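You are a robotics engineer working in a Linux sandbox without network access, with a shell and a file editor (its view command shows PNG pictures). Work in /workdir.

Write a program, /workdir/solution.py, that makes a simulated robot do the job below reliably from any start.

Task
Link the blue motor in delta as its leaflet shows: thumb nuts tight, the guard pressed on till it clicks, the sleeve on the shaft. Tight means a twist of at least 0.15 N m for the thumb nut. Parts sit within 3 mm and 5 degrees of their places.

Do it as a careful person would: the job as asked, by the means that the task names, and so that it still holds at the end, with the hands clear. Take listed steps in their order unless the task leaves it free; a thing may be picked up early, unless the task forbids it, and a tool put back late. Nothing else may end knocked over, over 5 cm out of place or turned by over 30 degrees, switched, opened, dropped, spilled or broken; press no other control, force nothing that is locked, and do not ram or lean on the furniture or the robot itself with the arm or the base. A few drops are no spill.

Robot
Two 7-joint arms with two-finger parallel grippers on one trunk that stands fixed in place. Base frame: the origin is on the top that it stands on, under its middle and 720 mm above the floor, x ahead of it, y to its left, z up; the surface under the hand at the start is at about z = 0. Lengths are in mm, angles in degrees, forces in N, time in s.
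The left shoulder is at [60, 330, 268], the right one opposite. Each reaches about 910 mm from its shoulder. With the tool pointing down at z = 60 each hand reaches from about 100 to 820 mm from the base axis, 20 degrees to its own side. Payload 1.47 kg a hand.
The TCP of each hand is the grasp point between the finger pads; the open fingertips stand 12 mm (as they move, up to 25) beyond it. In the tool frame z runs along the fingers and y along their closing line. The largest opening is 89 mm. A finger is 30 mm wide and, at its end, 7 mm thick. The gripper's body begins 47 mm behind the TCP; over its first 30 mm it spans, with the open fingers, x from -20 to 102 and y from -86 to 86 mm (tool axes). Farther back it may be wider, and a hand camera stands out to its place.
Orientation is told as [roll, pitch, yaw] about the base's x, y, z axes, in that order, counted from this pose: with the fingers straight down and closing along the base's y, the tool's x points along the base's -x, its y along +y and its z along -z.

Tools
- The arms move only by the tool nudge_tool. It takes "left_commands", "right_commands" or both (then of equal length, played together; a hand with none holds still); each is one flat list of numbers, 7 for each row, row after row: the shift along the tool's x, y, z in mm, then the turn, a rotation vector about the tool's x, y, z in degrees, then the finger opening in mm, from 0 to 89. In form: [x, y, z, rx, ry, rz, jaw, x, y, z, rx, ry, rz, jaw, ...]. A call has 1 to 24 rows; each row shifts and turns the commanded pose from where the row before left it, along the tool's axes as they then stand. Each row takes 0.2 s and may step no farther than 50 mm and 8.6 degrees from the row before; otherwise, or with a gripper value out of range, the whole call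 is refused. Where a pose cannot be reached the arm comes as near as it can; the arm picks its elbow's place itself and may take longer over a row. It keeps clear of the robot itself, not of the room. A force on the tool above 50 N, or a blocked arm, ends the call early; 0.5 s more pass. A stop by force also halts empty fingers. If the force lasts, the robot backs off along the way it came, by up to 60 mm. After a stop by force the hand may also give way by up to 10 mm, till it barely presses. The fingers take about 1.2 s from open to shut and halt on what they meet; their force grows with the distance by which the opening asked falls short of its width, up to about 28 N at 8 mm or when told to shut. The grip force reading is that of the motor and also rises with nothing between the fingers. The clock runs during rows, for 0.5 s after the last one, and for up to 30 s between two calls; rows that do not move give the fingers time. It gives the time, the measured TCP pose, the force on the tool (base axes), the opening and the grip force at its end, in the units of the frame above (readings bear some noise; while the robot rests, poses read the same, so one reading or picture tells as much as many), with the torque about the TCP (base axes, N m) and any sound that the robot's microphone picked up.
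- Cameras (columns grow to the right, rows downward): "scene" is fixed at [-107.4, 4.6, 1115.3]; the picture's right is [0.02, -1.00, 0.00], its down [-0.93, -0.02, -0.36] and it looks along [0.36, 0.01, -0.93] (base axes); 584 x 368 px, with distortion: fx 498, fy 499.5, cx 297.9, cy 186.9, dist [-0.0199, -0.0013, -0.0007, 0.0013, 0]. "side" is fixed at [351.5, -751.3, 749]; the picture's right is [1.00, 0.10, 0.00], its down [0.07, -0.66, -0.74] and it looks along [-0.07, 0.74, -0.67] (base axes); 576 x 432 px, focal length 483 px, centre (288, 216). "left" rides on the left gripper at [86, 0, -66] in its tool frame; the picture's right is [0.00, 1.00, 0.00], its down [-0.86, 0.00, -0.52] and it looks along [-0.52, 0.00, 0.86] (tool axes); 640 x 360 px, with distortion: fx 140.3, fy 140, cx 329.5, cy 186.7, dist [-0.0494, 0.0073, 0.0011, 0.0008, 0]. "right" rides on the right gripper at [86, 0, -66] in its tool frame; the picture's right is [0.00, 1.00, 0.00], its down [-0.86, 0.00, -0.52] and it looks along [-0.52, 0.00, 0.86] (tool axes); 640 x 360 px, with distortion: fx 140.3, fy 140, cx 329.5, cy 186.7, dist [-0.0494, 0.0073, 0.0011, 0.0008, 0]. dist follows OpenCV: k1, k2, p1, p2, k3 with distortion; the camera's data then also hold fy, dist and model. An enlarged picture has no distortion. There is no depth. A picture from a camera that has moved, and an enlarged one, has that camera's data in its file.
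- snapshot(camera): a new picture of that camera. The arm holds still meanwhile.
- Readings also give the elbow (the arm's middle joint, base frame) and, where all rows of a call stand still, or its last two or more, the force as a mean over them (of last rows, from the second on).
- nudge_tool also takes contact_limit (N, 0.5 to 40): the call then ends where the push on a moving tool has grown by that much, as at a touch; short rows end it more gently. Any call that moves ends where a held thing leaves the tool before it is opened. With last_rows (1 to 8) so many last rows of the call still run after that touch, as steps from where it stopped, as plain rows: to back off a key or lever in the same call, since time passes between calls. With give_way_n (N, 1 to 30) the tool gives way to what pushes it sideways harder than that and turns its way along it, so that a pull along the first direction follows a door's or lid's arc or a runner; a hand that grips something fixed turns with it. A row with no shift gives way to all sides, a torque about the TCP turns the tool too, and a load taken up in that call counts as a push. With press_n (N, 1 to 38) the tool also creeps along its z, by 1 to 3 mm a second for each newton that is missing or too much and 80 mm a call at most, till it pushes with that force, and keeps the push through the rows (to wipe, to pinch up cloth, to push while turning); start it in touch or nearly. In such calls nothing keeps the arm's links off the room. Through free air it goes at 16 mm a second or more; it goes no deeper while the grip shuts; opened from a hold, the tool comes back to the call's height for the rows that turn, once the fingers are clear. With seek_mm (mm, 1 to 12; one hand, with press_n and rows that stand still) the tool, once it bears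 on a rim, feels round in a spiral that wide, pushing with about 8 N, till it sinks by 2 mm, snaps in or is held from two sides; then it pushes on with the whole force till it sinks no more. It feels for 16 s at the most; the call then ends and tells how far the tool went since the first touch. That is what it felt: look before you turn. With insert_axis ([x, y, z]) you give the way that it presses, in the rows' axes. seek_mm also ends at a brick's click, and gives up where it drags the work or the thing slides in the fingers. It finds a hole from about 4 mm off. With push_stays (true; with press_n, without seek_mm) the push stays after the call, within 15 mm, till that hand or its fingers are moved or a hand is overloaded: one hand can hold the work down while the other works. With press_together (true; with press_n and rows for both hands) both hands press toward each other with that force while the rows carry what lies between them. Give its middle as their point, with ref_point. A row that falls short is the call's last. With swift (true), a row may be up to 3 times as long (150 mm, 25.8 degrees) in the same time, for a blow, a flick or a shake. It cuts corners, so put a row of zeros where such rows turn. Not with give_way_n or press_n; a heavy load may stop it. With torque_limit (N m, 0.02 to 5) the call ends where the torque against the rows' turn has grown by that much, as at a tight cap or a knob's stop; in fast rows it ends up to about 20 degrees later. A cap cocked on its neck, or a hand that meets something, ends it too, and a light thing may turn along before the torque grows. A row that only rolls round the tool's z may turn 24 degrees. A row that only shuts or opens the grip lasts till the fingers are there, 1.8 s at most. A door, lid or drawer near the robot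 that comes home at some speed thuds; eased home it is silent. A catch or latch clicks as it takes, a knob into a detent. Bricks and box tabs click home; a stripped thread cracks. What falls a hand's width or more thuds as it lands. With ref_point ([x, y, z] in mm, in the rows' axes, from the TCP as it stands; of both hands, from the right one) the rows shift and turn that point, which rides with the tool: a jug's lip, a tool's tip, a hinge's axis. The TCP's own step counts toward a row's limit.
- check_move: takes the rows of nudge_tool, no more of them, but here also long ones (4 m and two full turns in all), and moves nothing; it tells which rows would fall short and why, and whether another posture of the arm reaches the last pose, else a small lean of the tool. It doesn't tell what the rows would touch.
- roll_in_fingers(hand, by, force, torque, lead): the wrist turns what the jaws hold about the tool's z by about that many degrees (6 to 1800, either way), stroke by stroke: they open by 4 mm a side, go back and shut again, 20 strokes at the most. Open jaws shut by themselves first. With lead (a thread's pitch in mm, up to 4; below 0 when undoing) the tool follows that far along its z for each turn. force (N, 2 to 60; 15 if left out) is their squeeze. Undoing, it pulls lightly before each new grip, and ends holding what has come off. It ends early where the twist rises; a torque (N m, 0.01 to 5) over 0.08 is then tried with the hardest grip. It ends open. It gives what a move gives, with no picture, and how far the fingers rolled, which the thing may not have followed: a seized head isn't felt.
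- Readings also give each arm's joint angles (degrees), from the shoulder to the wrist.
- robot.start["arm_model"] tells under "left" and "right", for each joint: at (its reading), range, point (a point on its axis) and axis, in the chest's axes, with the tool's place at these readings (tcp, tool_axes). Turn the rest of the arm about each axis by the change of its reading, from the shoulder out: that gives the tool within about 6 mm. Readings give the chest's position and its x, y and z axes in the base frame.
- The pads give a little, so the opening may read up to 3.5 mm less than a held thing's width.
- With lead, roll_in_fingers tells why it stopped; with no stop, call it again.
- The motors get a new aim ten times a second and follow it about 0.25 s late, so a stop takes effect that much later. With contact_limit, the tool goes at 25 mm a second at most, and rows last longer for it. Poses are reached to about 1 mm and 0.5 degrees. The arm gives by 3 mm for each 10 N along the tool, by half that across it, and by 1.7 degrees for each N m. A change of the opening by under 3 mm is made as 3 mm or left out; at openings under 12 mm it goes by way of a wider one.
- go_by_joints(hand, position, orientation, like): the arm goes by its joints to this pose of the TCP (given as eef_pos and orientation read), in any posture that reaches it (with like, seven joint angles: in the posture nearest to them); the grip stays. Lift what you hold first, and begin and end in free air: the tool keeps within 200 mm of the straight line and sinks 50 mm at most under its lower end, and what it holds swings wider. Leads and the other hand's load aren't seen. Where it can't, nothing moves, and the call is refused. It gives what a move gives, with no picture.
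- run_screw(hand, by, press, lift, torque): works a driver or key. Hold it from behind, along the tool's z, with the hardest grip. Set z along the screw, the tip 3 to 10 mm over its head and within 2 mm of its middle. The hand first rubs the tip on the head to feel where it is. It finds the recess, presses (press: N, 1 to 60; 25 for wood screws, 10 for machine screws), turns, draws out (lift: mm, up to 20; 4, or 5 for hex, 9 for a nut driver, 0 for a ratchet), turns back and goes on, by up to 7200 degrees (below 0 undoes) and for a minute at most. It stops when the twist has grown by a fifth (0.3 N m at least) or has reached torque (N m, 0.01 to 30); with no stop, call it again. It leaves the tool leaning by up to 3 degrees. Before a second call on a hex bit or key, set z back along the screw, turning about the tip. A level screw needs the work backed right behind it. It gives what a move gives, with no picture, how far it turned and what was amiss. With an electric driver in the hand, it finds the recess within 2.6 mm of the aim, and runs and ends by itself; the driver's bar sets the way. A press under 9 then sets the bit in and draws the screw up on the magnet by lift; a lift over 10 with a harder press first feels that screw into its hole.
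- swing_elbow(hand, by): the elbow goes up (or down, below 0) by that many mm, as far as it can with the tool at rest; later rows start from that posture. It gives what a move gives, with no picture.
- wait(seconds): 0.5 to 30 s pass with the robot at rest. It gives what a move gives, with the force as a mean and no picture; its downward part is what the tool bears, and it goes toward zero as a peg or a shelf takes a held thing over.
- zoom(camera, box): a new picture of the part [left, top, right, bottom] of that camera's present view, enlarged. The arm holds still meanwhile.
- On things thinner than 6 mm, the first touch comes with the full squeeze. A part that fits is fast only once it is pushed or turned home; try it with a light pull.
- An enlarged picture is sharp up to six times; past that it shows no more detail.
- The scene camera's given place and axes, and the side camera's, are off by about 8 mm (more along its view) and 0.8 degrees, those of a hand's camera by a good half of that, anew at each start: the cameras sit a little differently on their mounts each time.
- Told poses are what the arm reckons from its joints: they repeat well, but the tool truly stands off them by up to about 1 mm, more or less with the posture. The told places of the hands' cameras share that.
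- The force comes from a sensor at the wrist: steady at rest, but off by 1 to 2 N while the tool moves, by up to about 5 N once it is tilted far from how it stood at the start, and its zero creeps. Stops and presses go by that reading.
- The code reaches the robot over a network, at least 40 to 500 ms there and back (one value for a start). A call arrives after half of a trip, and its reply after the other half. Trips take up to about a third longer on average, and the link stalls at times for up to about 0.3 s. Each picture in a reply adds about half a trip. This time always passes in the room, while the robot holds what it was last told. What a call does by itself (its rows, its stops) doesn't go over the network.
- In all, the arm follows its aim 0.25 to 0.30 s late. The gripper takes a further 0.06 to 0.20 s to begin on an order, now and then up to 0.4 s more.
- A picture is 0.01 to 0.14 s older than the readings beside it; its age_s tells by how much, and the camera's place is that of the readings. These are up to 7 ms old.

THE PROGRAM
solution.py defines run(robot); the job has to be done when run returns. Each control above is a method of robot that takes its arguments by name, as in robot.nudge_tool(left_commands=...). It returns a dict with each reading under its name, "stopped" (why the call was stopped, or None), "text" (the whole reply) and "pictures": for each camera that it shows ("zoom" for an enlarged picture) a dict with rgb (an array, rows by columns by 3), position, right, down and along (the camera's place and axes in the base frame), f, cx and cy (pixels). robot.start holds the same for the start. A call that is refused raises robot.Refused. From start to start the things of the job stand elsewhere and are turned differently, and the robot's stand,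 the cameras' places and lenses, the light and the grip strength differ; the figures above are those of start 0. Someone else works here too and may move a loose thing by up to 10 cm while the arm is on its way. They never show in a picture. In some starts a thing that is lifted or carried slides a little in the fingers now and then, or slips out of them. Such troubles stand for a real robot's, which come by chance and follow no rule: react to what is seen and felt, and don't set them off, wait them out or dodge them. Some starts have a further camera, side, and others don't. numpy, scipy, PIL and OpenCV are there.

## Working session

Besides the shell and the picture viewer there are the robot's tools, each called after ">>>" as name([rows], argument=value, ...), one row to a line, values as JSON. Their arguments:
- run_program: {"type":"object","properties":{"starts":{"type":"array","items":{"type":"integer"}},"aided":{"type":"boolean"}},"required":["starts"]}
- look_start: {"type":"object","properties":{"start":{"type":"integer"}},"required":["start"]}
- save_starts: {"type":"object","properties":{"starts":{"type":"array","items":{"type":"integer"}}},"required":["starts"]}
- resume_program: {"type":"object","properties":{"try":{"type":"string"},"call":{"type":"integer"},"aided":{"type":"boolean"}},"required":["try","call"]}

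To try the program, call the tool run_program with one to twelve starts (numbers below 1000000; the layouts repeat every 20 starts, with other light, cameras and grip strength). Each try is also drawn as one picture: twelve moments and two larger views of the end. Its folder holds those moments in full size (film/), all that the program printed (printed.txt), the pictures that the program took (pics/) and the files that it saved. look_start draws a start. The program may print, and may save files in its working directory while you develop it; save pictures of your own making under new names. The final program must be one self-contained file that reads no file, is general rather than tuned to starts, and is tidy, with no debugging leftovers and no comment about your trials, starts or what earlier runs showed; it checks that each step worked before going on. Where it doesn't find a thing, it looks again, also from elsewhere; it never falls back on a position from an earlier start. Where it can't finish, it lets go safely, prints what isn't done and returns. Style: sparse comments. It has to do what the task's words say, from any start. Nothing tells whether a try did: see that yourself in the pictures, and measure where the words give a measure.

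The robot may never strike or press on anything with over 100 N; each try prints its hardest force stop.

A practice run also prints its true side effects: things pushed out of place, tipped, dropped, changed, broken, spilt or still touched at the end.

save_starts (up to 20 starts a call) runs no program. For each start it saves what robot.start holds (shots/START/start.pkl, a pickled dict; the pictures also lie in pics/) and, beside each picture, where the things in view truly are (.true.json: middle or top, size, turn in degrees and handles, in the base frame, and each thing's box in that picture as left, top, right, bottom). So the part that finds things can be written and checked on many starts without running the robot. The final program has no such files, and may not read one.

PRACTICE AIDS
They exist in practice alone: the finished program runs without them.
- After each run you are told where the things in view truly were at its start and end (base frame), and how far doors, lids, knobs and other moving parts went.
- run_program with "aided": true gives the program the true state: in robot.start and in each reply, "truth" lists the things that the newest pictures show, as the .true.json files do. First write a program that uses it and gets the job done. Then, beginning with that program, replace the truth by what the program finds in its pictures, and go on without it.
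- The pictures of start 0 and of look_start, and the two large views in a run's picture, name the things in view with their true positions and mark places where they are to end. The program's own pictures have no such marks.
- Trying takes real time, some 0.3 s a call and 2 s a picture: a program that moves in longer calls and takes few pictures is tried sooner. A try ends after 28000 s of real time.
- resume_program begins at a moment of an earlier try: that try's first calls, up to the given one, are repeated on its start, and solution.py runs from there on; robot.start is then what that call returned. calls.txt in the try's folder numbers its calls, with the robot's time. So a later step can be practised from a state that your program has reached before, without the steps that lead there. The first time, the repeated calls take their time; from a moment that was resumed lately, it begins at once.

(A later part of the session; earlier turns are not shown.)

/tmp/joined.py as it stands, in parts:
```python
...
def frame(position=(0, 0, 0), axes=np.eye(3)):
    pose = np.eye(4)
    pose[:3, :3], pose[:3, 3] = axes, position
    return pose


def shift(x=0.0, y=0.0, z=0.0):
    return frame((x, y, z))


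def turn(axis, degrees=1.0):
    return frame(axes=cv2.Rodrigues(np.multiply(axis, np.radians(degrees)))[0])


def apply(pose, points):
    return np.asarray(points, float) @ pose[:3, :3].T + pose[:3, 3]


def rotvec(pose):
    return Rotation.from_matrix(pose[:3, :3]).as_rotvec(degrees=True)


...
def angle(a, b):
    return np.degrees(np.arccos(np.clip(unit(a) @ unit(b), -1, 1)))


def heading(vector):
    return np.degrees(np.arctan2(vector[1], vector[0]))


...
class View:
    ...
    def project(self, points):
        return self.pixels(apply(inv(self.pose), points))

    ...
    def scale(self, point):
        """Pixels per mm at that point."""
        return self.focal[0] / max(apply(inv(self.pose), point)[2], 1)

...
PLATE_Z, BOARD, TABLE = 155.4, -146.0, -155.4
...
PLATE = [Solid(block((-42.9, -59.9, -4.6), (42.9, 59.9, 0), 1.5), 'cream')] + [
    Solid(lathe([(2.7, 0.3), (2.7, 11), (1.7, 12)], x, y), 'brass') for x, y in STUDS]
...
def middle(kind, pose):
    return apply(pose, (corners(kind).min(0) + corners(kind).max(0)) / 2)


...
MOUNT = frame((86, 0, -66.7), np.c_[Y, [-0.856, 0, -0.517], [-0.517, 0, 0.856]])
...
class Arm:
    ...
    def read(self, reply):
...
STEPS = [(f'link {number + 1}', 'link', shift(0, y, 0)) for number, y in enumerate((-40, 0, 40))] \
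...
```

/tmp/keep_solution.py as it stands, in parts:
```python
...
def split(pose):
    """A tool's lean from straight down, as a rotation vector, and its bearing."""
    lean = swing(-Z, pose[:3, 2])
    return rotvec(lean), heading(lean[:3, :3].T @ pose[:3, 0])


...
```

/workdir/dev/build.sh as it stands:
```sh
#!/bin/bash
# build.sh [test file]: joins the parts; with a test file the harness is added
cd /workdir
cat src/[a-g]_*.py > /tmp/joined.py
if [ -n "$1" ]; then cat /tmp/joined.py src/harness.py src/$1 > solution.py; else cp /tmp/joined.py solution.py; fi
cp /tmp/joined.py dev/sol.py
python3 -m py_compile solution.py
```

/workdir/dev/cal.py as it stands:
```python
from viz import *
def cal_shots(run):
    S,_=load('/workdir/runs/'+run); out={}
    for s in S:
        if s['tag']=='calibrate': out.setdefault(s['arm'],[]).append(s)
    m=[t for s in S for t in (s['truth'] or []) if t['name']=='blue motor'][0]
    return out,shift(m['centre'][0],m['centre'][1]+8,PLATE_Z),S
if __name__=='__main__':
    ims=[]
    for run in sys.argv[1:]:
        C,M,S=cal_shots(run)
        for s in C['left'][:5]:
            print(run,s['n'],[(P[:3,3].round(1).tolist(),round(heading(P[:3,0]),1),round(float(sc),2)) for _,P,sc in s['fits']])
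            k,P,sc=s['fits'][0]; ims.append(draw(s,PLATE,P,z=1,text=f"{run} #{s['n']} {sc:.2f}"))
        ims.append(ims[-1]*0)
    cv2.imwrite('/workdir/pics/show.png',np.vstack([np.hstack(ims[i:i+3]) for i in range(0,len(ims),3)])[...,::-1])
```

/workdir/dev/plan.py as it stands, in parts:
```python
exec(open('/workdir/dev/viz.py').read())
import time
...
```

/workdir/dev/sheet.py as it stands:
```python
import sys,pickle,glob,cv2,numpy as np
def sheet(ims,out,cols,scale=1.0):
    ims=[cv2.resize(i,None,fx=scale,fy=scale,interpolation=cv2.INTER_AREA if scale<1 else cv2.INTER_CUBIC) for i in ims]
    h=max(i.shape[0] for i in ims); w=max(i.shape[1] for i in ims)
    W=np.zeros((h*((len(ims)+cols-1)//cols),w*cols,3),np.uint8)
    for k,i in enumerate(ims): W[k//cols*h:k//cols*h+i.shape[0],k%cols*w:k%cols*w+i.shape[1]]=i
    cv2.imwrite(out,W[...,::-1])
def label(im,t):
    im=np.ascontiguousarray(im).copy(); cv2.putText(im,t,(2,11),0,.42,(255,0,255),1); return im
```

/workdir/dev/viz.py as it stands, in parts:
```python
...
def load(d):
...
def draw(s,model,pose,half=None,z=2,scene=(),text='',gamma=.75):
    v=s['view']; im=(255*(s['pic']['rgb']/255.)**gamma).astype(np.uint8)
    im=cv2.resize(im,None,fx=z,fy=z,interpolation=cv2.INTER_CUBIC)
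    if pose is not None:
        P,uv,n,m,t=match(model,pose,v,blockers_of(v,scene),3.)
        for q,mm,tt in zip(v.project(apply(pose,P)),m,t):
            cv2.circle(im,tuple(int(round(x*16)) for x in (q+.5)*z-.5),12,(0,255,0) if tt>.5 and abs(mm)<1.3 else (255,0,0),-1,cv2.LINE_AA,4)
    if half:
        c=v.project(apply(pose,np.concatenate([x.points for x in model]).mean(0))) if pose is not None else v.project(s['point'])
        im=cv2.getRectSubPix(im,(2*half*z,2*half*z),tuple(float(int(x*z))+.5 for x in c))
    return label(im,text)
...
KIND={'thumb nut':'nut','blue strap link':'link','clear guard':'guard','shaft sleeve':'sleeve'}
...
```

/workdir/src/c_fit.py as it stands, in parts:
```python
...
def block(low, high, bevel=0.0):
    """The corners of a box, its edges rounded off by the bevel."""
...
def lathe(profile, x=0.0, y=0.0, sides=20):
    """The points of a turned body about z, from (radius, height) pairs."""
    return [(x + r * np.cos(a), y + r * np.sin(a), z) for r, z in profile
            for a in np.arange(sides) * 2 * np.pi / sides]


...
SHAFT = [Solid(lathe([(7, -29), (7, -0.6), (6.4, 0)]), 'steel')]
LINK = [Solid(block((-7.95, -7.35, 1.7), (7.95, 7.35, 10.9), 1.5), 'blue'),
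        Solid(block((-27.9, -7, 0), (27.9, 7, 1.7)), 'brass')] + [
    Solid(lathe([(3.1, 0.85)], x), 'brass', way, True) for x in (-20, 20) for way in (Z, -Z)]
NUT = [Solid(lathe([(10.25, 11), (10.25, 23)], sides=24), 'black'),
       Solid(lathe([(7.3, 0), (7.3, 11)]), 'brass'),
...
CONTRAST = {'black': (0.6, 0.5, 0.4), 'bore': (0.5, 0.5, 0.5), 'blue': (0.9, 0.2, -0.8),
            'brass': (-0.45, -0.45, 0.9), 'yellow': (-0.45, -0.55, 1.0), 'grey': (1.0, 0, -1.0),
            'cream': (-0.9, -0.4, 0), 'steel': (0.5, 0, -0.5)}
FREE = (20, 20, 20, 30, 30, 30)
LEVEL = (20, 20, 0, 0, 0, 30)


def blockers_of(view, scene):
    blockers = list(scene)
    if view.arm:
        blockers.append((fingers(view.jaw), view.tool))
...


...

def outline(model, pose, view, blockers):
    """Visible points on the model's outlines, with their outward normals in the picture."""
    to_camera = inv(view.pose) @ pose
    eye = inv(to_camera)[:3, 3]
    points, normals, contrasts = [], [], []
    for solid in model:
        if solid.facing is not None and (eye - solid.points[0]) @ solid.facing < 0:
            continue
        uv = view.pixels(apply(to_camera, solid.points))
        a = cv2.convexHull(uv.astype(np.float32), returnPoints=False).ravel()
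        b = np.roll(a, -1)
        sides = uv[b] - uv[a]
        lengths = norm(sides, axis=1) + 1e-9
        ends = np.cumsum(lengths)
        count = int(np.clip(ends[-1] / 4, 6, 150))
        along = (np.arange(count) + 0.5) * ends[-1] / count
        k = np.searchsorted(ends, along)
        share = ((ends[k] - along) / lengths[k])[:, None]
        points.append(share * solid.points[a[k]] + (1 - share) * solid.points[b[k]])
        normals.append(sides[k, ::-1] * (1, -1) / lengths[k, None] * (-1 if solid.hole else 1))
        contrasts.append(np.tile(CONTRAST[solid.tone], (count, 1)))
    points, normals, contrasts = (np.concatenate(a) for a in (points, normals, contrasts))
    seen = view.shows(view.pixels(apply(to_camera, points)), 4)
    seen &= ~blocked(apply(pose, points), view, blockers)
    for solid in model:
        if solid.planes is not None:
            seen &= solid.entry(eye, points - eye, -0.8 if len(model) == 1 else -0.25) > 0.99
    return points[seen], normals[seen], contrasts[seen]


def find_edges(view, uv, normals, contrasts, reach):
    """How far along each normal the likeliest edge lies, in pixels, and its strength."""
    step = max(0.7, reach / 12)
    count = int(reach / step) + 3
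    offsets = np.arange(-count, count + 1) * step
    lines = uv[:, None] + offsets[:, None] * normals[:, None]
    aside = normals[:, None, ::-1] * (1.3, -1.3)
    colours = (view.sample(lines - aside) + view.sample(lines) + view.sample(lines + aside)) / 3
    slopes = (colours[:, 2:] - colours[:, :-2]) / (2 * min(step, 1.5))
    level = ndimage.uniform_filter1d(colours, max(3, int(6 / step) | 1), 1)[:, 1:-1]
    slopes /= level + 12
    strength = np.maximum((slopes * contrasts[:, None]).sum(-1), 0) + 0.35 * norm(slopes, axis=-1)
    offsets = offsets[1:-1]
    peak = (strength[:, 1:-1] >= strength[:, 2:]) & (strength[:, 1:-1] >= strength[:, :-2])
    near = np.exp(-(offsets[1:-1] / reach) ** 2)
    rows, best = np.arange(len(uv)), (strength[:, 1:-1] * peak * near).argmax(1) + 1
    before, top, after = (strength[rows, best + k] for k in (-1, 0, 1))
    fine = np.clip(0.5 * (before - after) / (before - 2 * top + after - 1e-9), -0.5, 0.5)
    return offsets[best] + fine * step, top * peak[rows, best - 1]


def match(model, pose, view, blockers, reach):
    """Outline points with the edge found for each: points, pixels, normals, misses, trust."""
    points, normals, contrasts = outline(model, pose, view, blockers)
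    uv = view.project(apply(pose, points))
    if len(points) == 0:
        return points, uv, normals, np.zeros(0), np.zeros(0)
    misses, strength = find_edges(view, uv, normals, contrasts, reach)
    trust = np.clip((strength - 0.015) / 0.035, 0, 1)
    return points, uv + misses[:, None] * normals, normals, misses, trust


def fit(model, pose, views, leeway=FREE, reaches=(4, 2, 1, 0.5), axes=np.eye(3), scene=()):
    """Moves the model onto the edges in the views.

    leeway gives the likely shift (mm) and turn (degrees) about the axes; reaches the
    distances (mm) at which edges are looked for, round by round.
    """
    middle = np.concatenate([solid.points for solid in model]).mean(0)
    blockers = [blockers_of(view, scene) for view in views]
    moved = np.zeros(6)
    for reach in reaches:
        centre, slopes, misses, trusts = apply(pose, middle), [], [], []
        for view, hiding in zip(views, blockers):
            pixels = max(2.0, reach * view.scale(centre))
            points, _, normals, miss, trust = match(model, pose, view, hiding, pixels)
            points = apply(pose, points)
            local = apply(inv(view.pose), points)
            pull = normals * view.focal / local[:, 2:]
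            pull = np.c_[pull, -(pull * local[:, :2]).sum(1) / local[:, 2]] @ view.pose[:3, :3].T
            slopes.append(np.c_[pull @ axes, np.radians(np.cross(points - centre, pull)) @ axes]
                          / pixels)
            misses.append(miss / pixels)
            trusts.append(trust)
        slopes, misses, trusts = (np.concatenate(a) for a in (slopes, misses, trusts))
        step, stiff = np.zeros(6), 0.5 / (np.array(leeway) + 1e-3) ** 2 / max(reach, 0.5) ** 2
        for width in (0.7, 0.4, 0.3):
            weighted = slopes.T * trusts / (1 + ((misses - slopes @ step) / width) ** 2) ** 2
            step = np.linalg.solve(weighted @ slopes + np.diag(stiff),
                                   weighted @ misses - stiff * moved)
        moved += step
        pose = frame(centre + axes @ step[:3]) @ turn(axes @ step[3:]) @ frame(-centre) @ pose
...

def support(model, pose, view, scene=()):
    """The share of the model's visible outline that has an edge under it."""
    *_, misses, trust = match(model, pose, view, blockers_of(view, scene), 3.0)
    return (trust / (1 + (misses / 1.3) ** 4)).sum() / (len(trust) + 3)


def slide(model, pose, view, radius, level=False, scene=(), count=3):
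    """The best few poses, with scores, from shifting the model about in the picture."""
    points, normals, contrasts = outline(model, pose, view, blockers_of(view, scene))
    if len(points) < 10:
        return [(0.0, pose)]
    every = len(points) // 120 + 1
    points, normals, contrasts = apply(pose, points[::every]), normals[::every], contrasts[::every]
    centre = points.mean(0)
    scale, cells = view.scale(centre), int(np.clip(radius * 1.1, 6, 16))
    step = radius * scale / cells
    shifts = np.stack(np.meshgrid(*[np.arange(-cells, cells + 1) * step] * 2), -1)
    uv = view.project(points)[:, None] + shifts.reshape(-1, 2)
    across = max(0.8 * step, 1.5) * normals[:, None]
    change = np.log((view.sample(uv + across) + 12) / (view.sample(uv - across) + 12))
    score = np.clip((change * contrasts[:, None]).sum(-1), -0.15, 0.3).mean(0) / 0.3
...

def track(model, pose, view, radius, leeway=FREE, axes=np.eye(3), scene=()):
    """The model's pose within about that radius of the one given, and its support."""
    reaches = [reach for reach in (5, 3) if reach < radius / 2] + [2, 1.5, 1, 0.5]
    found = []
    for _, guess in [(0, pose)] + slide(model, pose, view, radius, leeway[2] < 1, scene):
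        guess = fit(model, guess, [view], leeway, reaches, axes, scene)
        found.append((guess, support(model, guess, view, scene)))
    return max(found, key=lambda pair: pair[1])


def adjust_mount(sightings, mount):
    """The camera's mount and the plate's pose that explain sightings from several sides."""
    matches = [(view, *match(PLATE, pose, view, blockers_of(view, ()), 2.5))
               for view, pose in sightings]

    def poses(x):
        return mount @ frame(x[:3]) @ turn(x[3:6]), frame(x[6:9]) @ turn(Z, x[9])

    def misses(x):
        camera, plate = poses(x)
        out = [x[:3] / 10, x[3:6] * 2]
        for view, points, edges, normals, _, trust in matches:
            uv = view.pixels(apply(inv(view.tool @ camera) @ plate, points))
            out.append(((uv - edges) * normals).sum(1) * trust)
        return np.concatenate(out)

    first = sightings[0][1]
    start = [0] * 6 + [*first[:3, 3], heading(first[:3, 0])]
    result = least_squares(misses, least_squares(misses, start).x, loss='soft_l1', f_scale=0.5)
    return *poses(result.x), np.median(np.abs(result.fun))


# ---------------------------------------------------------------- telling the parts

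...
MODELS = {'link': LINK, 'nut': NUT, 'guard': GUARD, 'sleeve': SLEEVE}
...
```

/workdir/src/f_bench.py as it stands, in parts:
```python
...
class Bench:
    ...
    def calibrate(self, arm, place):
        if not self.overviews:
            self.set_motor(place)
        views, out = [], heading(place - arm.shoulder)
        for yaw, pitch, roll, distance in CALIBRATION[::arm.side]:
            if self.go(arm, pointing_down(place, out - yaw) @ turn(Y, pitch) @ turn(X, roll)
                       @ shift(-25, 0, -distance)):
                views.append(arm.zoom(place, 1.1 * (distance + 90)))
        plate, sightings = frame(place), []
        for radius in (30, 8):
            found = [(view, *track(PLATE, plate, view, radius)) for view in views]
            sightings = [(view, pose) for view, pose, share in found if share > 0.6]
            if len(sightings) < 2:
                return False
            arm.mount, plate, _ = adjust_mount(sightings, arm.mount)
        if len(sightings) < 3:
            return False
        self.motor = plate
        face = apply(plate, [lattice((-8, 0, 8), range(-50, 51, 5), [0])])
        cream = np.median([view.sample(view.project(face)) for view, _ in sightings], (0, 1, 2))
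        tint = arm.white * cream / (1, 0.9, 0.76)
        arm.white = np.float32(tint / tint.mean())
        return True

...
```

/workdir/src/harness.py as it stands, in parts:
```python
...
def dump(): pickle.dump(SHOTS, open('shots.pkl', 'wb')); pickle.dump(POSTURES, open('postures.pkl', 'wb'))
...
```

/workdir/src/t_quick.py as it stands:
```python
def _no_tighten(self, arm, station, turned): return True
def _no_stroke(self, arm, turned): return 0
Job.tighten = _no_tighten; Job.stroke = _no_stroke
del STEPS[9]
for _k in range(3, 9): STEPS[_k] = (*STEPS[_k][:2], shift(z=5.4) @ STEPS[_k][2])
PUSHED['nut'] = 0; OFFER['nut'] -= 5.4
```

View /workdir/pics/show.png

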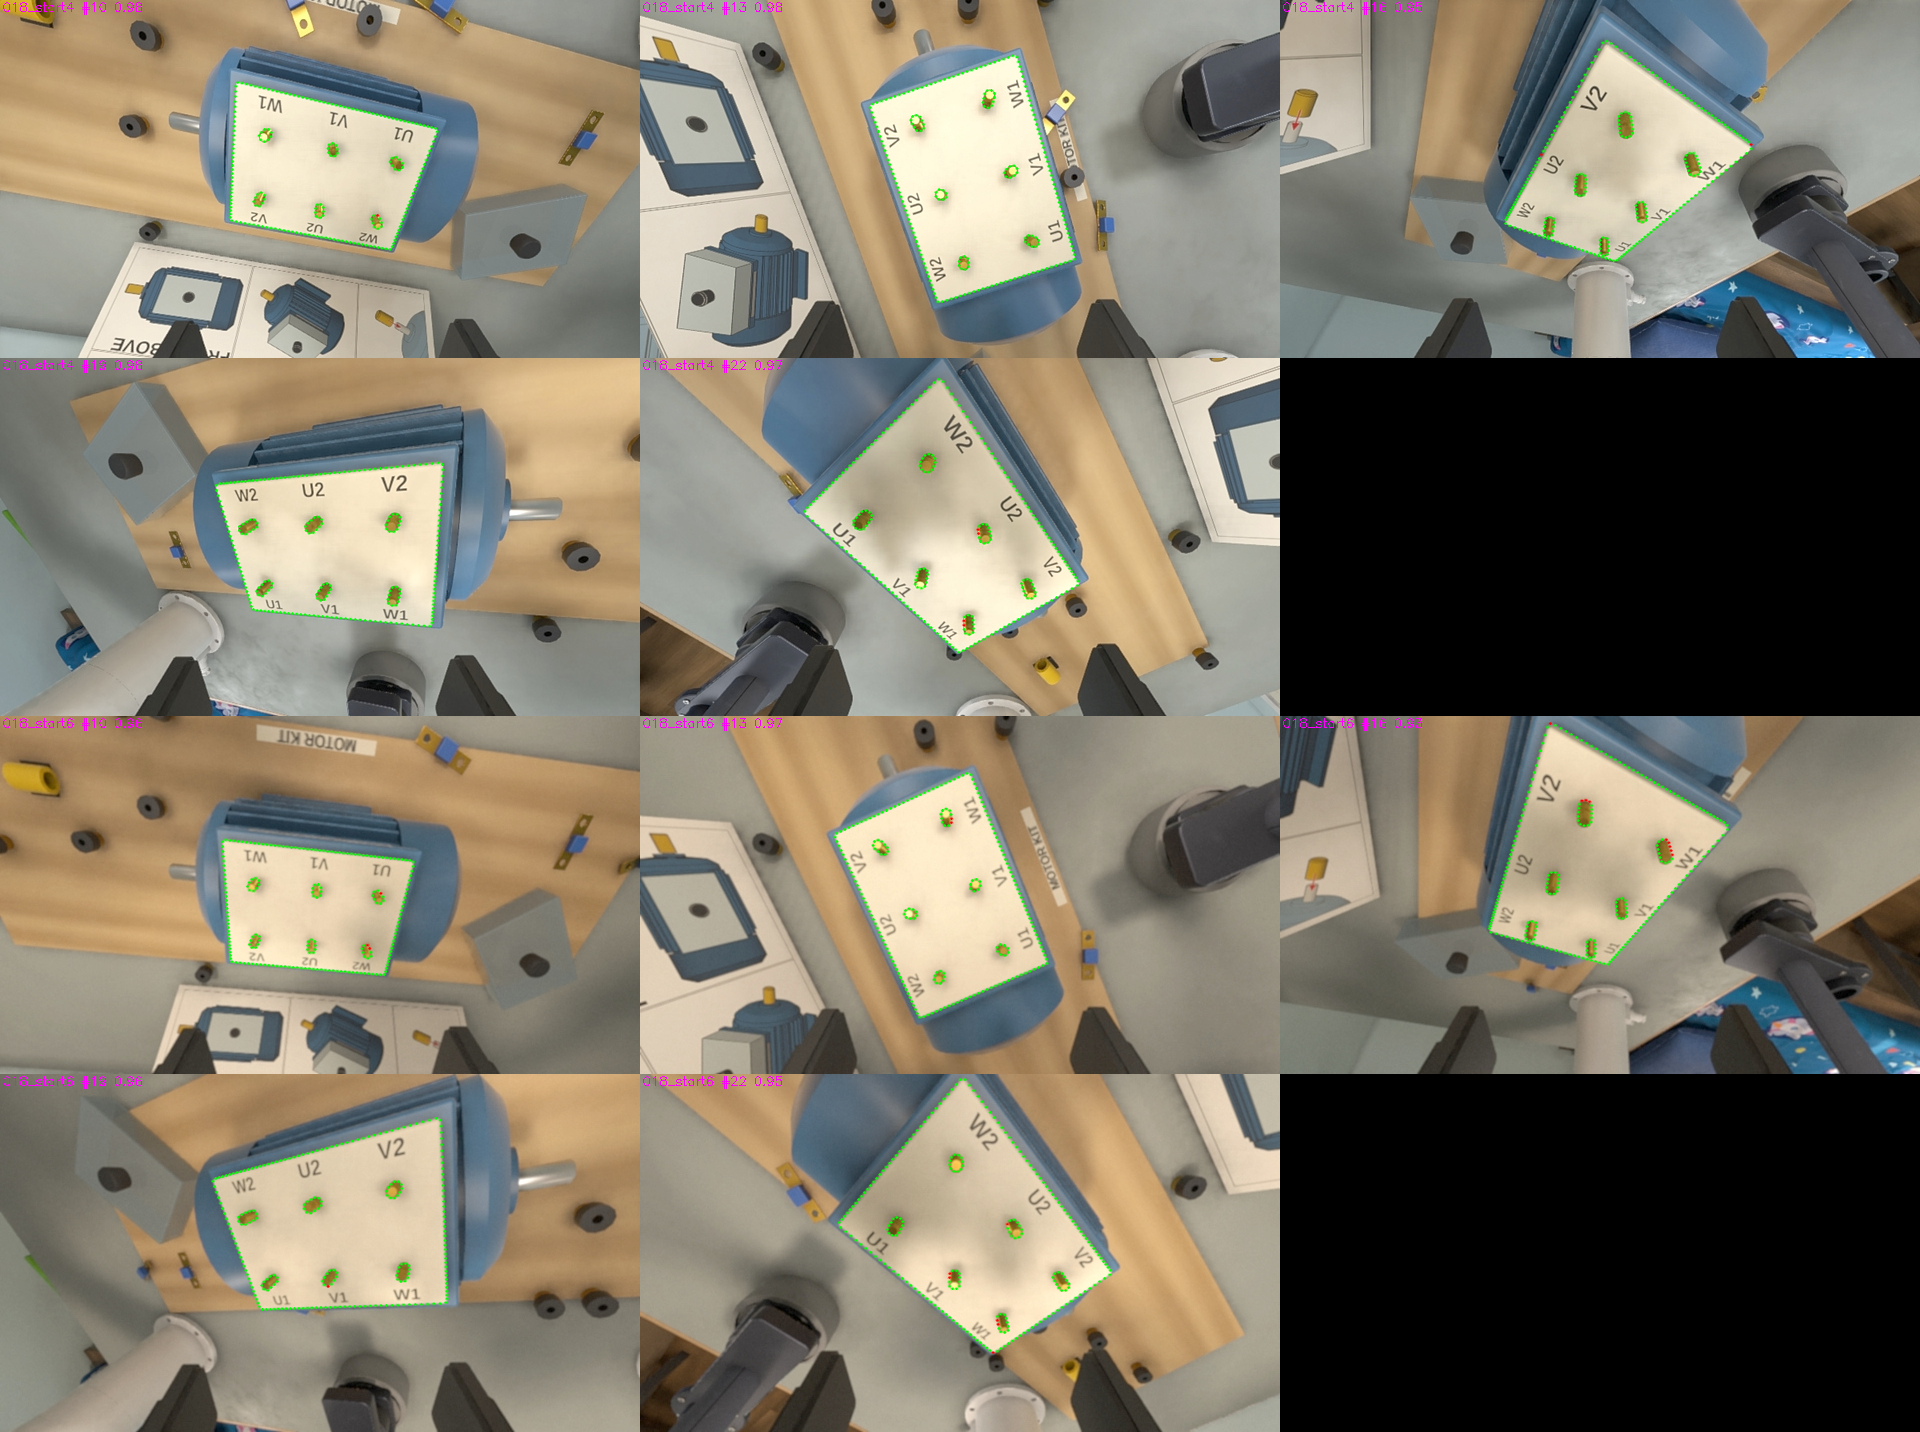

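```bash
cd /workdir/dev; cat > cal2.py <<'E'
from cal import *
def adjust(sightings, sp=0.5, sr=0.25, pr=0.3):
    seen = [(view.tool, inv(view.pose) @ pose) for view, pose in sightings]
    def poses(x):
        return MOUNT @ frame(x[:3]) @ turn(x[3:6]), frame(x[6:9]) @ turn(Z, x[9])
    def misses(x):
        camera, plate = poses(x)
        errors = [inv(plate) @ tool @ camera @ pose for tool, pose in seen]
        return np.concatenate([x[:3] / 8, x[3:6] / pr] + [np.r_[error[:3, 3] / sp, rotvec(error) / sr] for error in errors])
    first = sightings[0][1]
    r = least_squares(misses, [0] * 6 + [*first[:3, 3], heading(first[:3, 0])], loss='soft_l1', f_scale=2)
    return *poses(r.x), r
if __name__=='__main__':
  out={}; res=[]
  for d in sorted(glob.glob('/workdir/runs/018_*')+glob.glob('/workdir/runs/015_*')):
    run=d.split('/')[-1]; C,M,S=cal_shots(run)
    for arm,shots in C.items():
        sights=[(s['view'],s['fits'][0][1]) for s in shots if s['fits'] and s['fits'][0][2]>.6]
        m,p,r=adjust(sights); out[run,arm]=(m,p); res.append(r.fun[6:].reshape(-1,6)*(.5,.5,.5,.25,.25,.25))
        print(run,arm[0],len(sights),(p-M)[:3,3],'%.2f'%heading(p[:3,0]),r.x[:3],r.x[3:6],'rms',np.sqrt((res[-1]**2).mean(0)))
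  pickle.dump(out,open('cal2.pkl','wb'))
  R=np.array([r for r in res if len(r)==5]); print(R[0::2].mean(0)); print(R[1::2].mean(0))
E
python3 cal2.py
```

```text
015_start0 l 5 [-0.23  0.12  0.46] -0.23 [-0.44 -0.64  4.37] [-0.52  0.18  0.61] rms [0.12 0.12 0.22 0.17 0.25 0.09]
015_start0 r 5 [0.04 0.14 1.03] -0.36 [7.42 3.56 1.52] [ 0.22  0.07 -0.22] rms [0.32 0.19 0.42 0.17 0.16 0.06]
015_start1 l 5 [ 0.39 -0.1  -0.5 ] -0.15 [ 0.71 -1.7  -0.36] [-0.15 -0.11  0.01] rms [0.21 0.2  0.19 0.2  0.19 0.08]
015_start1 r 5 [ 0.09 -0.05  1.13] -0.13 [-0.17 -2.82 -0.41] [-0.36 -0.03 -0.02] rms [0.28 0.26 0.39 0.1  0.22 0.07]
015_start19 l 5 [-0.4   0.68 -0.12] -0.04 [-3.74  1.66  2.26] [0.4  0.05 0.37] rms [0.28 0.13 0.18 0.26 0.22 0.08]
015_start19 r 5 [-0.09 -0.02 -0.04] -0.05 [-3.96  2.53 -7.98] [0.21 0.33 0.19] rms [0.16 0.24 0.79 0.12 0.26 0.16]
015_start5 l 5 [0.16 0.42 1.29] 0.11 [ 1.65 -0.89  2.48] [-0.53  0.14  0.35] rms [0.19 0.14 0.14 0.35 0.18 0.12]
015_start5 r 5 [ 0.82 -0.33  0.05] -0.13 [-1.35 -4.31  1.62] [-0.12  0.04 -0.06] rms [0.23 0.31 0.48 0.05 0.12 0.12]
018_start10 l 5 [1.19 0.83 1.18] 0.06 [-3.5  -4.51 -9.55] [-0.53  0.36  0.58] rms [1.89 1.58 3.33 0.84 0.61 0.44]
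018_start10 r 5 [0.17 0.67 0.42] -0.03 [ 2.57 -0.8  -1.64] [-0.22  0.25 -0.02] rms [0.2  0.31 0.66 0.11 0.13 0.08]
018_start11 l 5 [-0.18 -0.35 -0.75] -0.36 [-0.1  -0.44  9.12] [0.04 0.02 0.21] rms [0.2  0.35 0.35 0.19 0.18 0.25]
018_start11 r 5 [-0.14 -0.    0.96] 0.12 [ 4.58 -0.06 -8.25] [-0.39  0.53  0.27] rms [0.2  0.32 0.53 0.08 0.3  0.09]
018_start13 l 5 [ 0.04 -0.12 -0.37] -0.22 [ 0.03 -1.92  2.62] [-0.28  0.2   0.12] rms [0.33 0.11 0.24 0.26 0.26 0.12]
018_start13 r 5 [-0.22  0.11  0.6 ] -0.25 [0.77 1.34 3.78] [ 0.12 -0.07  0.02] rms [0.16 0.24 0.21 0.18 0.16 0.06]
018_start14 l 4 [ 0.27 -0.48 -0.49] -0.00 [-0.15 -3.76  2.13] [ 0.23 -0.25 -0.02] rms [0.09 0.15 0.38 0.22 0.26 0.1 ]
018_start14 r 5 [1.35 0.31 0.38] -0.09 [-3.69  1.2  -4.27] [-0.02 -0.13 -0.05] rms [0.19 0.22 0.39 0.21 0.25 0.09]
018_start2 l 3 [ 1.02 -0.34 -0.71] -0.08 [-1.86  0.37  4.07] [0.02 0.38 0.05] rms [0.11 0.1  0.27 0.15 0.15 0.12]
018_start2 r 5 [-0.48 -0.22 -0.08] 0.08 [-1.22  0.59  2.35] [-0.27  0.07  0.02] rms [0.23 0.2  0.41 0.15 0.29 0.07]
018_start3 l 5 [0.12 0.24 0.12] 0.28 [ 3.33 -0.24  0.57] [-0.36 -0.18 -0.09] rms [0.21 0.16 0.2  0.16 0.13 0.04]
018_start3 r 5 [-0.04 -0.42  0.47] 0.26 [ 4.58  3.1  -2.05] [-0.24 -0.02  0.12] rms [0.17 0.21 0.5  0.13 0.24 0.06]
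018_start4 l 5 [ 0.39  0.49 -0.23] -0.28 [-0.94 -2.83  4.22] [-0.27  0.03  0.5 ] rms [0.52 0.32 0.21 0.25 0.29 0.09]
018_start4 r 5 [-0.12  0.25 -0.15] -0.23 [ 1.4  -2.43 -4.57] [ 0.12  0.09 -0.08] rms [0.34 0.26 0.2  0.12 0.18 0.11]
018_start5 l 5 [-0.06  0.15  1.21] 0.08 [ 1.84 -0.99  2.66] [-0.51  0.12  0.38] rms [0.07 0.15 0.19 0.34 0.23 0.05]
018_start5 r 5 [ 0.81 -0.41  0.35] -0.22 [-1.43 -4.29  1.61] [-0.19  0.02 -0.02] rms [0.22 0.29 0.48 0.08 0.12 0.1 ]
018_start6 l 5 [-0.41  0.21  0.4 ] -0.34 [-1.   -0.38 -1.17] [-0.17  0.16  0.7 ] rms [0.27 0.13 0.24 0.15 0.31 0.11]
018_start6 r 5 [-0.14  0.11  0.3 ] -0.08 [ 2.82  4.96 -7.01] [-0.22  0.13  0.12] rms [0.08 0.2  0.29 0.09 0.22 0.13]
018_start7 l 4 [-0.15  0.07 -0.63] -0.14 [ 0.36 -3.15 11.98] [-0.14  0.01  0.1 ] rms [0.24 0.11 0.34 0.21 0.16 0.06]
018_start7 r 5 [-0.59 -1.83 -1.47] -0.17 [ 2.82  0.82 -6.29] [ 0.11 -0.28 -0.02] rms [1.63 1.77 4.73 0.22 1.74 0.1 ]
018_start8 l 5 [-0.13  0.09 -0.74] 0.09 [1.31 0.09 2.02] [-0.19  0.1   0.47] rms [0.15 0.18 0.35 0.21 0.23 0.11]
018_start8 r 5 [-0.42 -0.77  0.52] -0.09 [-3.09 -0.02 -3.35] [-0.38 -0.05  0.16] rms [0.16 0.22 0.29 0.14 0.23 0.06]
018_start9 l 5 [-0.5  -0.26 -0.11] -0.42 [ 3.21 -1.28  4.04] [0.11 0.02 0.1 ] rms [0.18 0.27 0.29 0.16 0.2  0.23]
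018_start9 r 5 [-0.   -0.14  1.02] -0.05 [ 1.85 -3.62 -1.5 ] [-0.09 -0.03 -0.01] rms [0.25 0.22 0.34 0.06 0.16 0.14]
[[ 0.02  0.18  0.07  0.13  0.15  0.09]
 [-0.15 -0.03 -0.16  0.33 -0.04  0.  ]
 [ 0.1  -0.16  0.01 -0.08 -0.08  0.02]
 [-0.14  0.14 -0.02  0.06 -0.2  -0.07]
 [ 0.46 -0.01  1.13  0.09  0.43 -0.09]]
[[-0.19  0.07  0.17  0.04  0.19  0.06]
 [ 0.26 -0.07 -0.12  0.17  0.12 -0.03]
 [-0.13 -0.35 -0.59  0.01 -0.16  0.06]
 [-0.05  0.22  0.27  0.06  0.18 -0.02]
 [ 0.1   0.11  0.16  0.05  0.07 -0.08]]
```

```bash
cd /workdir/dev; cat > held.py <<'E'
from viz import *
CAL=pickle.load(open('cal2.pkl','rb'))
NAME={v:k for k,v in KIND.items()}
def truth_of(s,kind,near):
    c=[t for t in (s['truth'] or []) if t['name']==NAME[kind] and norm(np.array(t['centre'])-near)<25]
    return min(c,key=lambda t:norm(np.array(t['centre'])-near)) if c else None
def sequences(runs):
    for d in runs:
        run=d.split('/')[-1]; S,_=load(d); seq=[]
        for s in S:
            s['run']=run
            if (run,s['arm']) in CAL and run+s['arm'] not in('018_start10left','018_start7right'): s['view'].arm.mount=CAL[run,s['arm']][0]
            if s['tag']=='sight_held': seq.append(s)
            elif s['tag'] not in('sight_motor','sight_shaft') and seq: yield seq; seq=[]
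RUNS=sorted(glob.glob('/workdir/runs/018_*')+glob.glob('/workdir/runs/015_*'))
if __name__=='__main__':
  keep=[]
  for seq in sequences(RUNS):
    kind=seq[0]['held'][0]; T=[]
    for s in seq:
        t=truth_of(s,kind,middle(kind,s['tool']@s['held'][1])); s['t']=t
        T.append(apply(inv(s['tool']),t['centre']) if t else np.full(3,np.nan))
        s['tt']=T[-1]; s['pic'].pop('rgb'); 
    T=np.array(T); p=middle(kind,seq[0]['held'][1])
    if not np.abs(T-T[0]).max()<1.8 or np.abs(T[0]-p).max()>3: print(seq[0]['run'],seq[0]['n'],kind,'prior',p.round(1),'truth',' '.join(str(x.round(1)) for x in T[:4]),'tilt',[s['t'] and s['t']['tilt'] for s in seq[:4]],'lean %.0f'%angle(seq[0]['tool'][:3,2],-Z))
    keep.append(seq)
  pickle.dump(keep,open('held.pkl','wb')); print(len(keep))
E
python3 held.py | sed 's/  */ /g'; ls -la held.pkl
```

```text
015_start5 82 link prior [-0.2 -0. 20.9] truth [ 1.3 -0.4 21.9] [-1.4 -0.1 21.7] tilt [0, 0] lean 0
018_start13 235 link prior [ 7.9 0. 22.9] truth [ 7.4 0.3 23.8] [ 7.7 -0.5 25.4] [ 8.7 -0. 25.9] tilt [0, 1, 2] lean 24
018_start13 289 link prior [-8.2 0. 23.3] truth [-8.8 -0.2 23.7] [-9.7 -0.4 25.7] tilt [0, 0] lean 35
018_start14 86 link prior [-0.8 -0. 21.8] truth [-1. 1.5 22.1] [-0.6 -0.4 22.6] tilt [0, 0] lean 0
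018_start14 219 nut prior [ 0.5 0. 22.5] truth [-0.9 -1. 24. ] [-1. 1. 24.5] tilt [1, 1] lean 0
018_start14 243 nut prior [ 0.4 -0. 22.5] truth [-2.7 -0.6 24.9] [-2.3 0.1 24.7] tilt [0, 1] lean 0
018_start14 266 nut prior [ 1.1 -0. 23.3] truth [-0.2 -1. 24.6] [-0.9 1.3 23.7] tilt [0, 1] lean 35
018_start4 239 nut prior [ 0.5 0. 22.4] truth [ 0.4 -0.9 22.7] [ 2.3 0.2 21.5] [ 2.4 -0.3 21.7] tilt [0, 1, 1] lean 12
018_start6 170 link prior [-8.1 0. 23.2] truth [-9.2 0. 24.2] [-10.4 0.2 25.3] [-10.5 -0.2 24.8] [-10.8 -0.8 24.8] tilt [0, 3, 3, 0] lean 35
018_start6 268 link prior [-0.2 -0. 21.8] truth [-0.1 -0.6 22.1] [ 0.2 -0.1 21.3] [ 0. 1.2 22.1] [ 0.4 0.1 20.9] tilt [0, 0, 0, 0] lean 0
167
-rw-r--r-- 1 agent agent 1009015639 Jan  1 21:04 held.pkl
```

```bash
cd /workdir; python3 - <<'E'
import re
p='src/c_fit.py'; s=open(p).read()
old=s[s.index("def outline("):s.index("def find_edges(")]
new=old.replace("points, normals, contrasts = [], [], []\n    for solid in model:","points, normals, pieces = [], [], []\n    for number, solid in enumerate(model):")
new=new.replace("        contrasts.append(np.tile(CONTRAST[solid.tone], (count, 1)))\n    points, normals, contrasts = (np.concatenate(a) for a in (points, normals, contrasts))","        pieces.append([number] * count)\n    points, normals, pieces = (np.concatenate(a) for a in (points, normals, pieces))")
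new=new.replace("return points[seen], normals[seen], contrasts[seen]","return points[seen], normals[seen], pieces[seen]")
new=new.replace('"""Visible points on the model\'s outlines, with their outward normals in the picture."""','"""Visible points on the model\'s outlines, their outward normals in the picture, their solids."""')
new+='''def contrasts_of(model, pieces):
    return np.array([CONTRAST[solid.tone] for solid in model])[pieces]


'''
s=s.replace(old,new)
old=s[s.index("def match("):s.index("def support(")]
new='''def match(model, pose, view, blockers, reach):
    """Outline points with the edge found for each: points, normals, solids, misses, trust."""
    points, normals, pieces = outline(model, pose, view, blockers)
    if len(points) == 0:
        return points, normals, pieces, np.zeros(0), np.zeros(0)
    misses, strength = find_edges(view, view.project(apply(pose, points)), normals,
                                  contrasts_of(model, pieces), reach)
    return points, normals, pieces, misses, np.clip((strength - 0.015) / 0.035, 0, 1)


def fit(model, pose, views, leeway=FREE, reaches=(4, 2, 1, 0.5), axes=np.eye(3), scene=(),
        expected=None):
    """Moves the model onto the edges in the views.

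    leeway gives the likely shift (mm) and turn (degrees) from the expected pose, about the axes;
    reaches the distances (mm) at which edges are looked for, round by round. Blur makes things
    look fatter or thinner, so each solid's outline may also swell a little.
    """
    heart = np.concatenate([solid.points for solid in model]).mean(0)
    expected = pose if expected is None else expected
    blockers = [blockers_of(view, scene) for view in views]
    spread = np.r_[leeway, [SWELL] * len(model)] + 1e-3
    for reach in reaches:
        centre, slopes, misses, trusts = apply(pose, heart), [], [], []
        for view, hiding in zip(views, blockers):
            pixels = max(2.0, reach * view.scale(centre))
            points, normals, pieces, miss, trust = match(model, pose, view, hiding, pixels)
            points = apply(pose, points)
            local = apply(inv(view.pose), points)
            pull = normals * view.focal / local[:, 2:]
            pull = np.c_[pull, -(pull * local[:, :2]).sum(1) / local[:, 2]] @ view.pose[:3, :3].T
            slopes.append(np.c_[pull @ axes, np.radians(np.cross(points - centre, pull)) @ axes,
                                np.eye(len(model))[pieces]] / pixels)
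            misses.append(miss / pixels)
            trusts.append(trust)
        slopes, misses, trusts = (np.concatenate(a) for a in (slopes, misses, trusts))
        moved = np.r_[(centre - apply(expected, heart)) @ axes, rotvec(pose @ inv(expected)) @ axes,
                      np.zeros(len(model))]
        step, stiff = 0 * spread, 0.5 / spread ** 2 / max(reach, 0.5) ** 2
        for width in (0.7, 0.4, 0.3):
            weighted = slopes.T * trusts / (1 + ((misses - slopes @ step) / width) ** 2) ** 2
            step = np.linalg.solve(weighted @ slopes + np.diag(stiff),
                                   weighted @ misses - stiff * moved)
        pose = frame(centre + axes @ step[:3]) @ turn(axes @ step[3:6]) @ frame(-centre) @ pose
    return pose


'''
s=s.replace(old,new)
s=s.replace("LEVEL = (20, 20, 0, 0, 0, 30)\n","SWELL = 1.0\n")
s=s.replace("""    points, normals, contrasts = outline(model, pose, view, blockers_of(view, scene))
    if len(points) < 10:""","""    points, normals, pieces = outline(model, pose, view, blockers_of(view, scene))
    if len(points) < 10:""")
s=s.replace("points, normals, contrasts = apply(pose, points[::every]), normals[::every], contrasts[::every]","points, normals = apply(pose, points[::every]), normals[::every]\n    contrasts = contrasts_of(model, pieces[::every])")
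old=s[s.index("def track("):s.index("# ---------------------------------------------------------------- telling")]
new='''def track(model, pose, view, radius, leeway=FREE, axes=np.eye(3), scene=()):
    """The model's pose within about that radius of the one given, and its support."""
    reaches = [reach for reach in (5, 3) if reach < radius / 2] + [2, 1.5, 1, 0.5]
    found = []
    for _, guess in [(0, pose)] + slide(model, pose, view, radius, leeway[2] < 1, scene):
        guess = fit(model, guess, [view], leeway, reaches, axes, scene, pose)
        found.append((guess, support(model, guess, view, scene)))
    return max(found, key=lambda pair: pair[1])


def adjust_mount(sightings):
    """The camera's mount and the plate's pose that explain sightings from several sides."""
    seen = [(view.tool, inv(view.pose) @ pose) for view, pose in sightings]

    def poses(x):
        return MOUNT @ frame(x[:3]) @ turn(x[3:6]), frame(x[6:9]) @ turn(Z, x[9])

    def misses(x):
        mount, plate = poses(x)
        errors = [inv(plate) @ tool @ mount @ pose for tool, pose in seen]
        return np.concatenate([x[:3] / 8, x[3:6] / 0.3] + [
            np.r_[error[:3, 3] / 0.5, rotvec(error) / 0.25] for error in errors])

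    x = [0] * 6 + [*sightings[0][1][:3, 3], heading(sightings[0][1][:3, 0])]
    for loss in ('soft_l1', 'cauchy'):
        x = least_squares(misses, x, loss=loss, f_scale=2).x
    return poses(x)


'''
s=s.replace(old,new)
open(p,'w').write(s)
p='src/f_bench.py'; s=open(p).read()
s=s.replace("arm.mount, plate, _ = adjust_mount(sightings, arm.mount)","arm.mount, plate = adjust_mount(sightings)")
open(p,'w').write(s)
p='dev/viz.py'; s=open(p).read()
s=s.replace("P,uv,n,m,t=match(","P,n,_,m,t=match(")
open(p,'w').write(s)
E
grep -n LEVEL src/*.py; dev/build.sh t_quick.py; cd dev; cat > held2.py <<'E'
from viz import *
from multiprocessing import Pool
import __main__; __main__.FakeArm=FakeArm
Q=pickle.load(open('held.pkl','rb'))
def one(args):
    k,swell,lee=args; sol.SWELL=swell; seq=Q[k]; kind,held=seq[0]['held']; model=MODELS[kind]; out=[]
    for s in seq[:3]:
        L=(*lee,8 if kind=='guard' else 1)
        pose,share=track(model,s['tool']@held,s['view'],6,L,s['tool'][:3,:3])
        if share>.5: held=inv(s['tool'])@pose
        tilt=abs(angle((s['tool']@held)[:3,2],Z)-s['t']['tilt']) if s['t'] else np.nan
        old=max(s['fits'],key=lambda f:f[2])[1]
        out.append((kind,np.r_[middle(kind,held)-s['tt'],tilt,share],np.r_[middle(kind,seq[0]['held'][1])-s['tt'],0,0],s['run'],s['n']))
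    return out
def report(R,col,name):
    txt=name
    for kind in('link','nut','sleeve'):
        E=np.array([r[col] for r in R if r[0]==kind]); E=E[~np.isnan(E).any(1)]
        txt+=f"\n   {kind} n={len(E)} mean {E.mean(0)} rms {np.sqrt((E[:,:4]**2).mean(0))} max {np.abs(E[:,:4]).max(0)}"
    print(txt,flush=True)
if __name__=='__main__':
  with Pool(2) as p:
    for i,a in enumerate(eval(sys.argv[1])):
        R=sum(p.map(one,[(k,*a) for k in range(len(Q))]),[])
        if i==0: report(R,2,'prior')
        report(R,1,str(a))
E
OMP_NUM_THREADS=1 python3 held2.py "[(0,(6,.3,6,1,10)),(1,(6,.3,6,1,10)),(1,(2,.3,2,1,10)),(1,(.7,.3,1,1,5)),(0,(.7,.3,1,1,5))]"
```

```text
prior
   link n=125 mean [-0.05 -0.08 -0.32  0.    0.  ] rms [0.85 0.48 0.92 0.  ] max [2.46 1.53 3.01 0.  ]
   nut n=157 mean [ 0.19  0.09 -0.59  0.    0.  ] rms [0.93 0.5  1.15 0.  ] max [3.15 1.27 2.72 0.  ]
   sleeve n=48 mean [-0.36 -0.07  0.06  0.    0.  ] rms [0.79 0.45 0.82 0.  ] max [1.99 1.29 2.22 0.  ]
(0, (6, 0.3, 6, 1, 10))
   link n=125 mean [-1.08 -0.09  1.01  0.9   0.8 ] rms [1.52 0.49 1.47 1.72] max [4.59 1.49 3.39 9.8 ]
   nut n=157 mean [ 0.31  0.06 -0.76  0.52  0.91] rms [0.81 0.5  1.13 0.69] max [2.38 1.23 3.02 2.71]
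   sleeve n=48 mean [-0.09 -0.09 -0.6   0.46  0.88] rms [0.77 0.46 0.93 0.63] max [1.75 1.25 2.23 1.62]
(1, (6, 0.3, 6, 1, 10))
   link n=125 mean [-0.87 -0.08  0.79  0.88  0.8 ] rms [1.3  0.49 1.27 1.7 ] max [2.85 1.48 2.74 9.8 ]
   nut n=157 mean [ 0.35  0.06 -0.82  0.45  0.91] rms [0.82 0.5  1.17 0.63] max [2.35 1.24 2.9  2.64]
   sleeve n=48 mean [-0.1  -0.09 -0.59  0.48  0.88] rms [0.78 0.46 0.93 0.64] max [1.76 1.25 2.24 1.68]
(1, (2, 0.3, 2, 1, 10))
   link n=125 mean [-0.52 -0.08  0.4   0.8   0.79] rms [1.01 0.49 0.92 1.69] max [2.6  1.48 2.08 9.8 ]
   nut n=157 mean [ 0.34  0.06 -0.82  0.42  0.9 ] rms [0.75 0.5  1.06 0.56] max [2.22 1.25 2.48 2.25]
   sleeve n=48 mean [-0.44 -0.1  -0.23  0.89  0.88] rms [0.9  0.46 0.76 1.23] max [2.49 1.23 1.77 4.97]
(1, (0.7, 0.3, 1, 1, 5))
   link n=125 mean [-0.12 -0.09 -0.05  0.74  0.75] rms [0.83 0.5  0.76 1.64] max [1.89 1.49 2.45 9.8 ]
   nut n=157 mean [ 0.22  0.06 -0.71  0.45  0.87] rms [0.86 0.51 1.03 0.58] max [2.74 1.27 2.69 2.23]
   sleeve n=48 mean [-0.45 -0.1  -0.21  0.79  0.87] rms [0.86 0.46 0.73 1.09] max [2.35 1.21 1.75 4.72]
(0, (0.7, 0.3, 1, 1, 5))
   link n=125 mean [-0.14 -0.1  -0.05  0.79  0.76] rms [0.84 0.51 0.78 1.65] max [1.94 1.52 2.57 9.8 ]
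   nut n=157 mean [ 0.22  0.06 -0.73  0.45  0.86] rms [0.85 0.5  1.04 0.55] max [2.78 1.28 2.68 2.27]
   sleeve n=48 mean [-0.44 -0.1  -0.22  0.94  0.87] rms [0.86 0.46 0.74 1.24] max [2.34 1.22 1.75 4.93]
```

```bash
cd /workdir; python3 - <<'E'
p='src/c_fit.py'; s=open(p).read()
s=s.replace("block((-7.95, -7.35, 1.7), (7.95, 7.35, 10.9), 1.5)","block((-7.9, -7.3, 1.7), (7.9, 7.3, 10.8), 1.5)").replace("block((-27.9, -7, 0), (27.9, 7, 1.7))","block((-27.7, -6.9, 0), (27.7, 6.9, 1.7))")
s=s.replace("lathe([(10.25, 11), (10.25, 23)], sides=24)","lathe([(10.3, 11), (10.3, 23)], sides=24)")
open(p,'w').write(s)
E
dev/build.sh t_quick.py; cd dev; OMP_NUM_THREADS=1 python3 held2.py "[(1,(6,.3,6,1,10)),(1,(1.5,.3,2,1,6)),(0,(1.5,.3,2,1,6))]" | tail -12
```

```text
(1, (6, 0.3, 6, 1, 10))
   link n=125 mean [-0.2  -0.08  0.07  0.8   0.81] rms [0.99 0.49 0.97 1.68] max [2.99 1.5  2.22 9.8 ]
   nut n=157 mean [ 0.23  0.06 -0.69  0.5   0.9 ] rms [0.76 0.5  1.07 0.66] max [2.36 1.21 2.83 2.64]
   sleeve n=48 mean [-0.1  -0.09 -0.59  0.48  0.88] rms [0.78 0.46 0.93 0.64] max [1.76 1.25 2.24 1.68]
(1, (1.5, 0.3, 2, 1, 6))
   link n=125 mean [-0.06 -0.08 -0.08  0.79  0.81] rms [0.82 0.49 0.78 1.69] max [2.18 1.48 1.96 9.8 ]
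   nut n=157 mean [ 0.25  0.06 -0.73  0.46  0.89] rms [0.73 0.5  0.99 0.59] max [2.31 1.26 2.37 2.19]
   sleeve n=48 mean [-0.39 -0.09 -0.28  0.73  0.88] rms [0.84 0.46 0.76 0.98] max [2.16 1.22 1.76 3.9 ]
(0, (1.5, 0.3, 2, 1, 6))
   link n=125 mean [-0.14 -0.08  0.02  0.81  0.81] rms [0.88 0.49 0.85 1.7 ] max [2.6  1.48 2.06 9.8 ]
   nut n=157 mean [ 0.22  0.06 -0.69  0.57  0.89] rms [0.7  0.5  0.96 0.68] max [2.21 1.27 2.46 2.17]
   sleeve n=48 mean [-0.36 -0.1  -0.31  0.82  0.88] rms [0.85 0.46 0.78 1.09] max [2.16 1.24 1.75 4.22]
```

```bash
cd /workdir/dev; rm held.pkl; cat > mot.py <<'E'
from held import *
from multiprocessing import Pool
def one(d):
    run=d.split('/')[-1]; S,_=load(d); out=[]
    m=[t for s in S for t in (s['truth'] or []) if t['name']=='blue motor'][0]; M=shift(m['centre'][0],m['centre'][1]+8,PLATE_Z)
    steps=list(STEPS)
    if run.startswith('018'):
        del steps[9]
        for k in range(3,9): steps[k]=(*steps[k][:2],shift(z=5.4)@steps[k][2])
    for s in S:
        if s['tag']!='sight_motor' or run+s['arm'] in('018_start10left','018_start7right') or s['done']>9: continue
        s['view'].arm.mount,plate=CAL[run,s['arm']]
        A=list(PLATE)+[x.moved(st[2]) for st in steps[:s['done']] for x in MODELS[st[1]]]
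        scene=[(MODELS[s['held'][0]],s['tool']@s['held'][1])] if s['held'] else []
        row=[]
        for model,lz,sw in ((A,2,0),(A,2,1),(A,.3,1),(PLATE,2,1),(PLATE,.3,1)):
            sol.SWELL=sw
            p,sh=track(model,plate,s['view'],5,(9,9,lz,0,0,4),scene=scene+([(A[7:],plate)] if model is PLATE else []))
            row.append([*(p-M)[:3,3],heading(p[:3,0]),sh])
        out.append((run,s['n'],s['done'],row))
    return out
if __name__=='__main__':
    with Pool(2) as p: R=sum(p.map(one,RUNS),[])
    pickle.dump(R,open('mot.pkl','wb'))
    for lo,hi in((0,3),(3,6),(6,10)):
        E=np.array([r[3] for r in R if lo<=r[2]<hi]); print(lo,len(E))
        for k in range(E.shape[1]): print('  rms',np.sqrt((E[:,k,:4]**2).mean(0)),'max',np.abs(E[:,k,:4]).max(0),'share',E[:,k,4].mean().round(2),E[:,k,4].min().round(2))
E
OMP_NUM_THREADS=1 python3 mot.py
```

```text
0 85
  rms [0.74 0.61 0.74 0.37] max [1.94 1.92 2.03 0.84] share 0.81 0.69
  rms [0.5  0.53 0.66 0.38] max [1.65 1.7  1.78 0.84] share 0.81 0.68
  rms [0.74 0.61 0.52 0.36] max [1.8  1.91 1.18 0.84] share 0.8 0.63
  rms [0.47 0.5  0.69 0.36] max [1.65 1.71 1.55 0.81] share 0.85 0.69
  rms [0.7  0.54 0.53 0.34] max [1.8  1.5  1.21 0.81] share 0.84 0.63
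3 40
  rms [0.85 0.62 0.69 0.45] max [2.05 1.71 1.36 1.09] share 0.79 0.7
  rms [0.84 0.51 0.73 0.47] max [2.19 1.12 1.6  1.12] share 0.78 0.68
  rms [0.69 0.52 0.64 0.44] max [1.9  1.12 1.19 1.1 ] share 0.78 0.65
  rms [0.9  0.49 0.69 0.38] max [1.97 1.13 1.55 0.99] share 0.87 0.69
  rms [0.94 0.56 0.64 0.36] max [2.09 1.52 1.14 0.99] share 0.87 0.69
6 45
  rms [0.83 0.72 0.74 0.43] max [2.51 1.7  1.33 1.15] share 0.75 0.57
  rms [0.99 0.75 0.91 0.44] max [2.76 1.53 1.62 1.21] share 0.75 0.57
  rms [1.05 0.69 0.69 0.45] max [3.38 1.51 1.19 1.47] share 0.74 0.55
  rms [1.17 1.52 0.91 0.43] max [2.73 3.53 2.35 1.11] share 0.88 0.72
  rms [2.12 1.62 0.67 0.48] max [5.54 6.47 1.26 1.36] share 0.88 0.73
```

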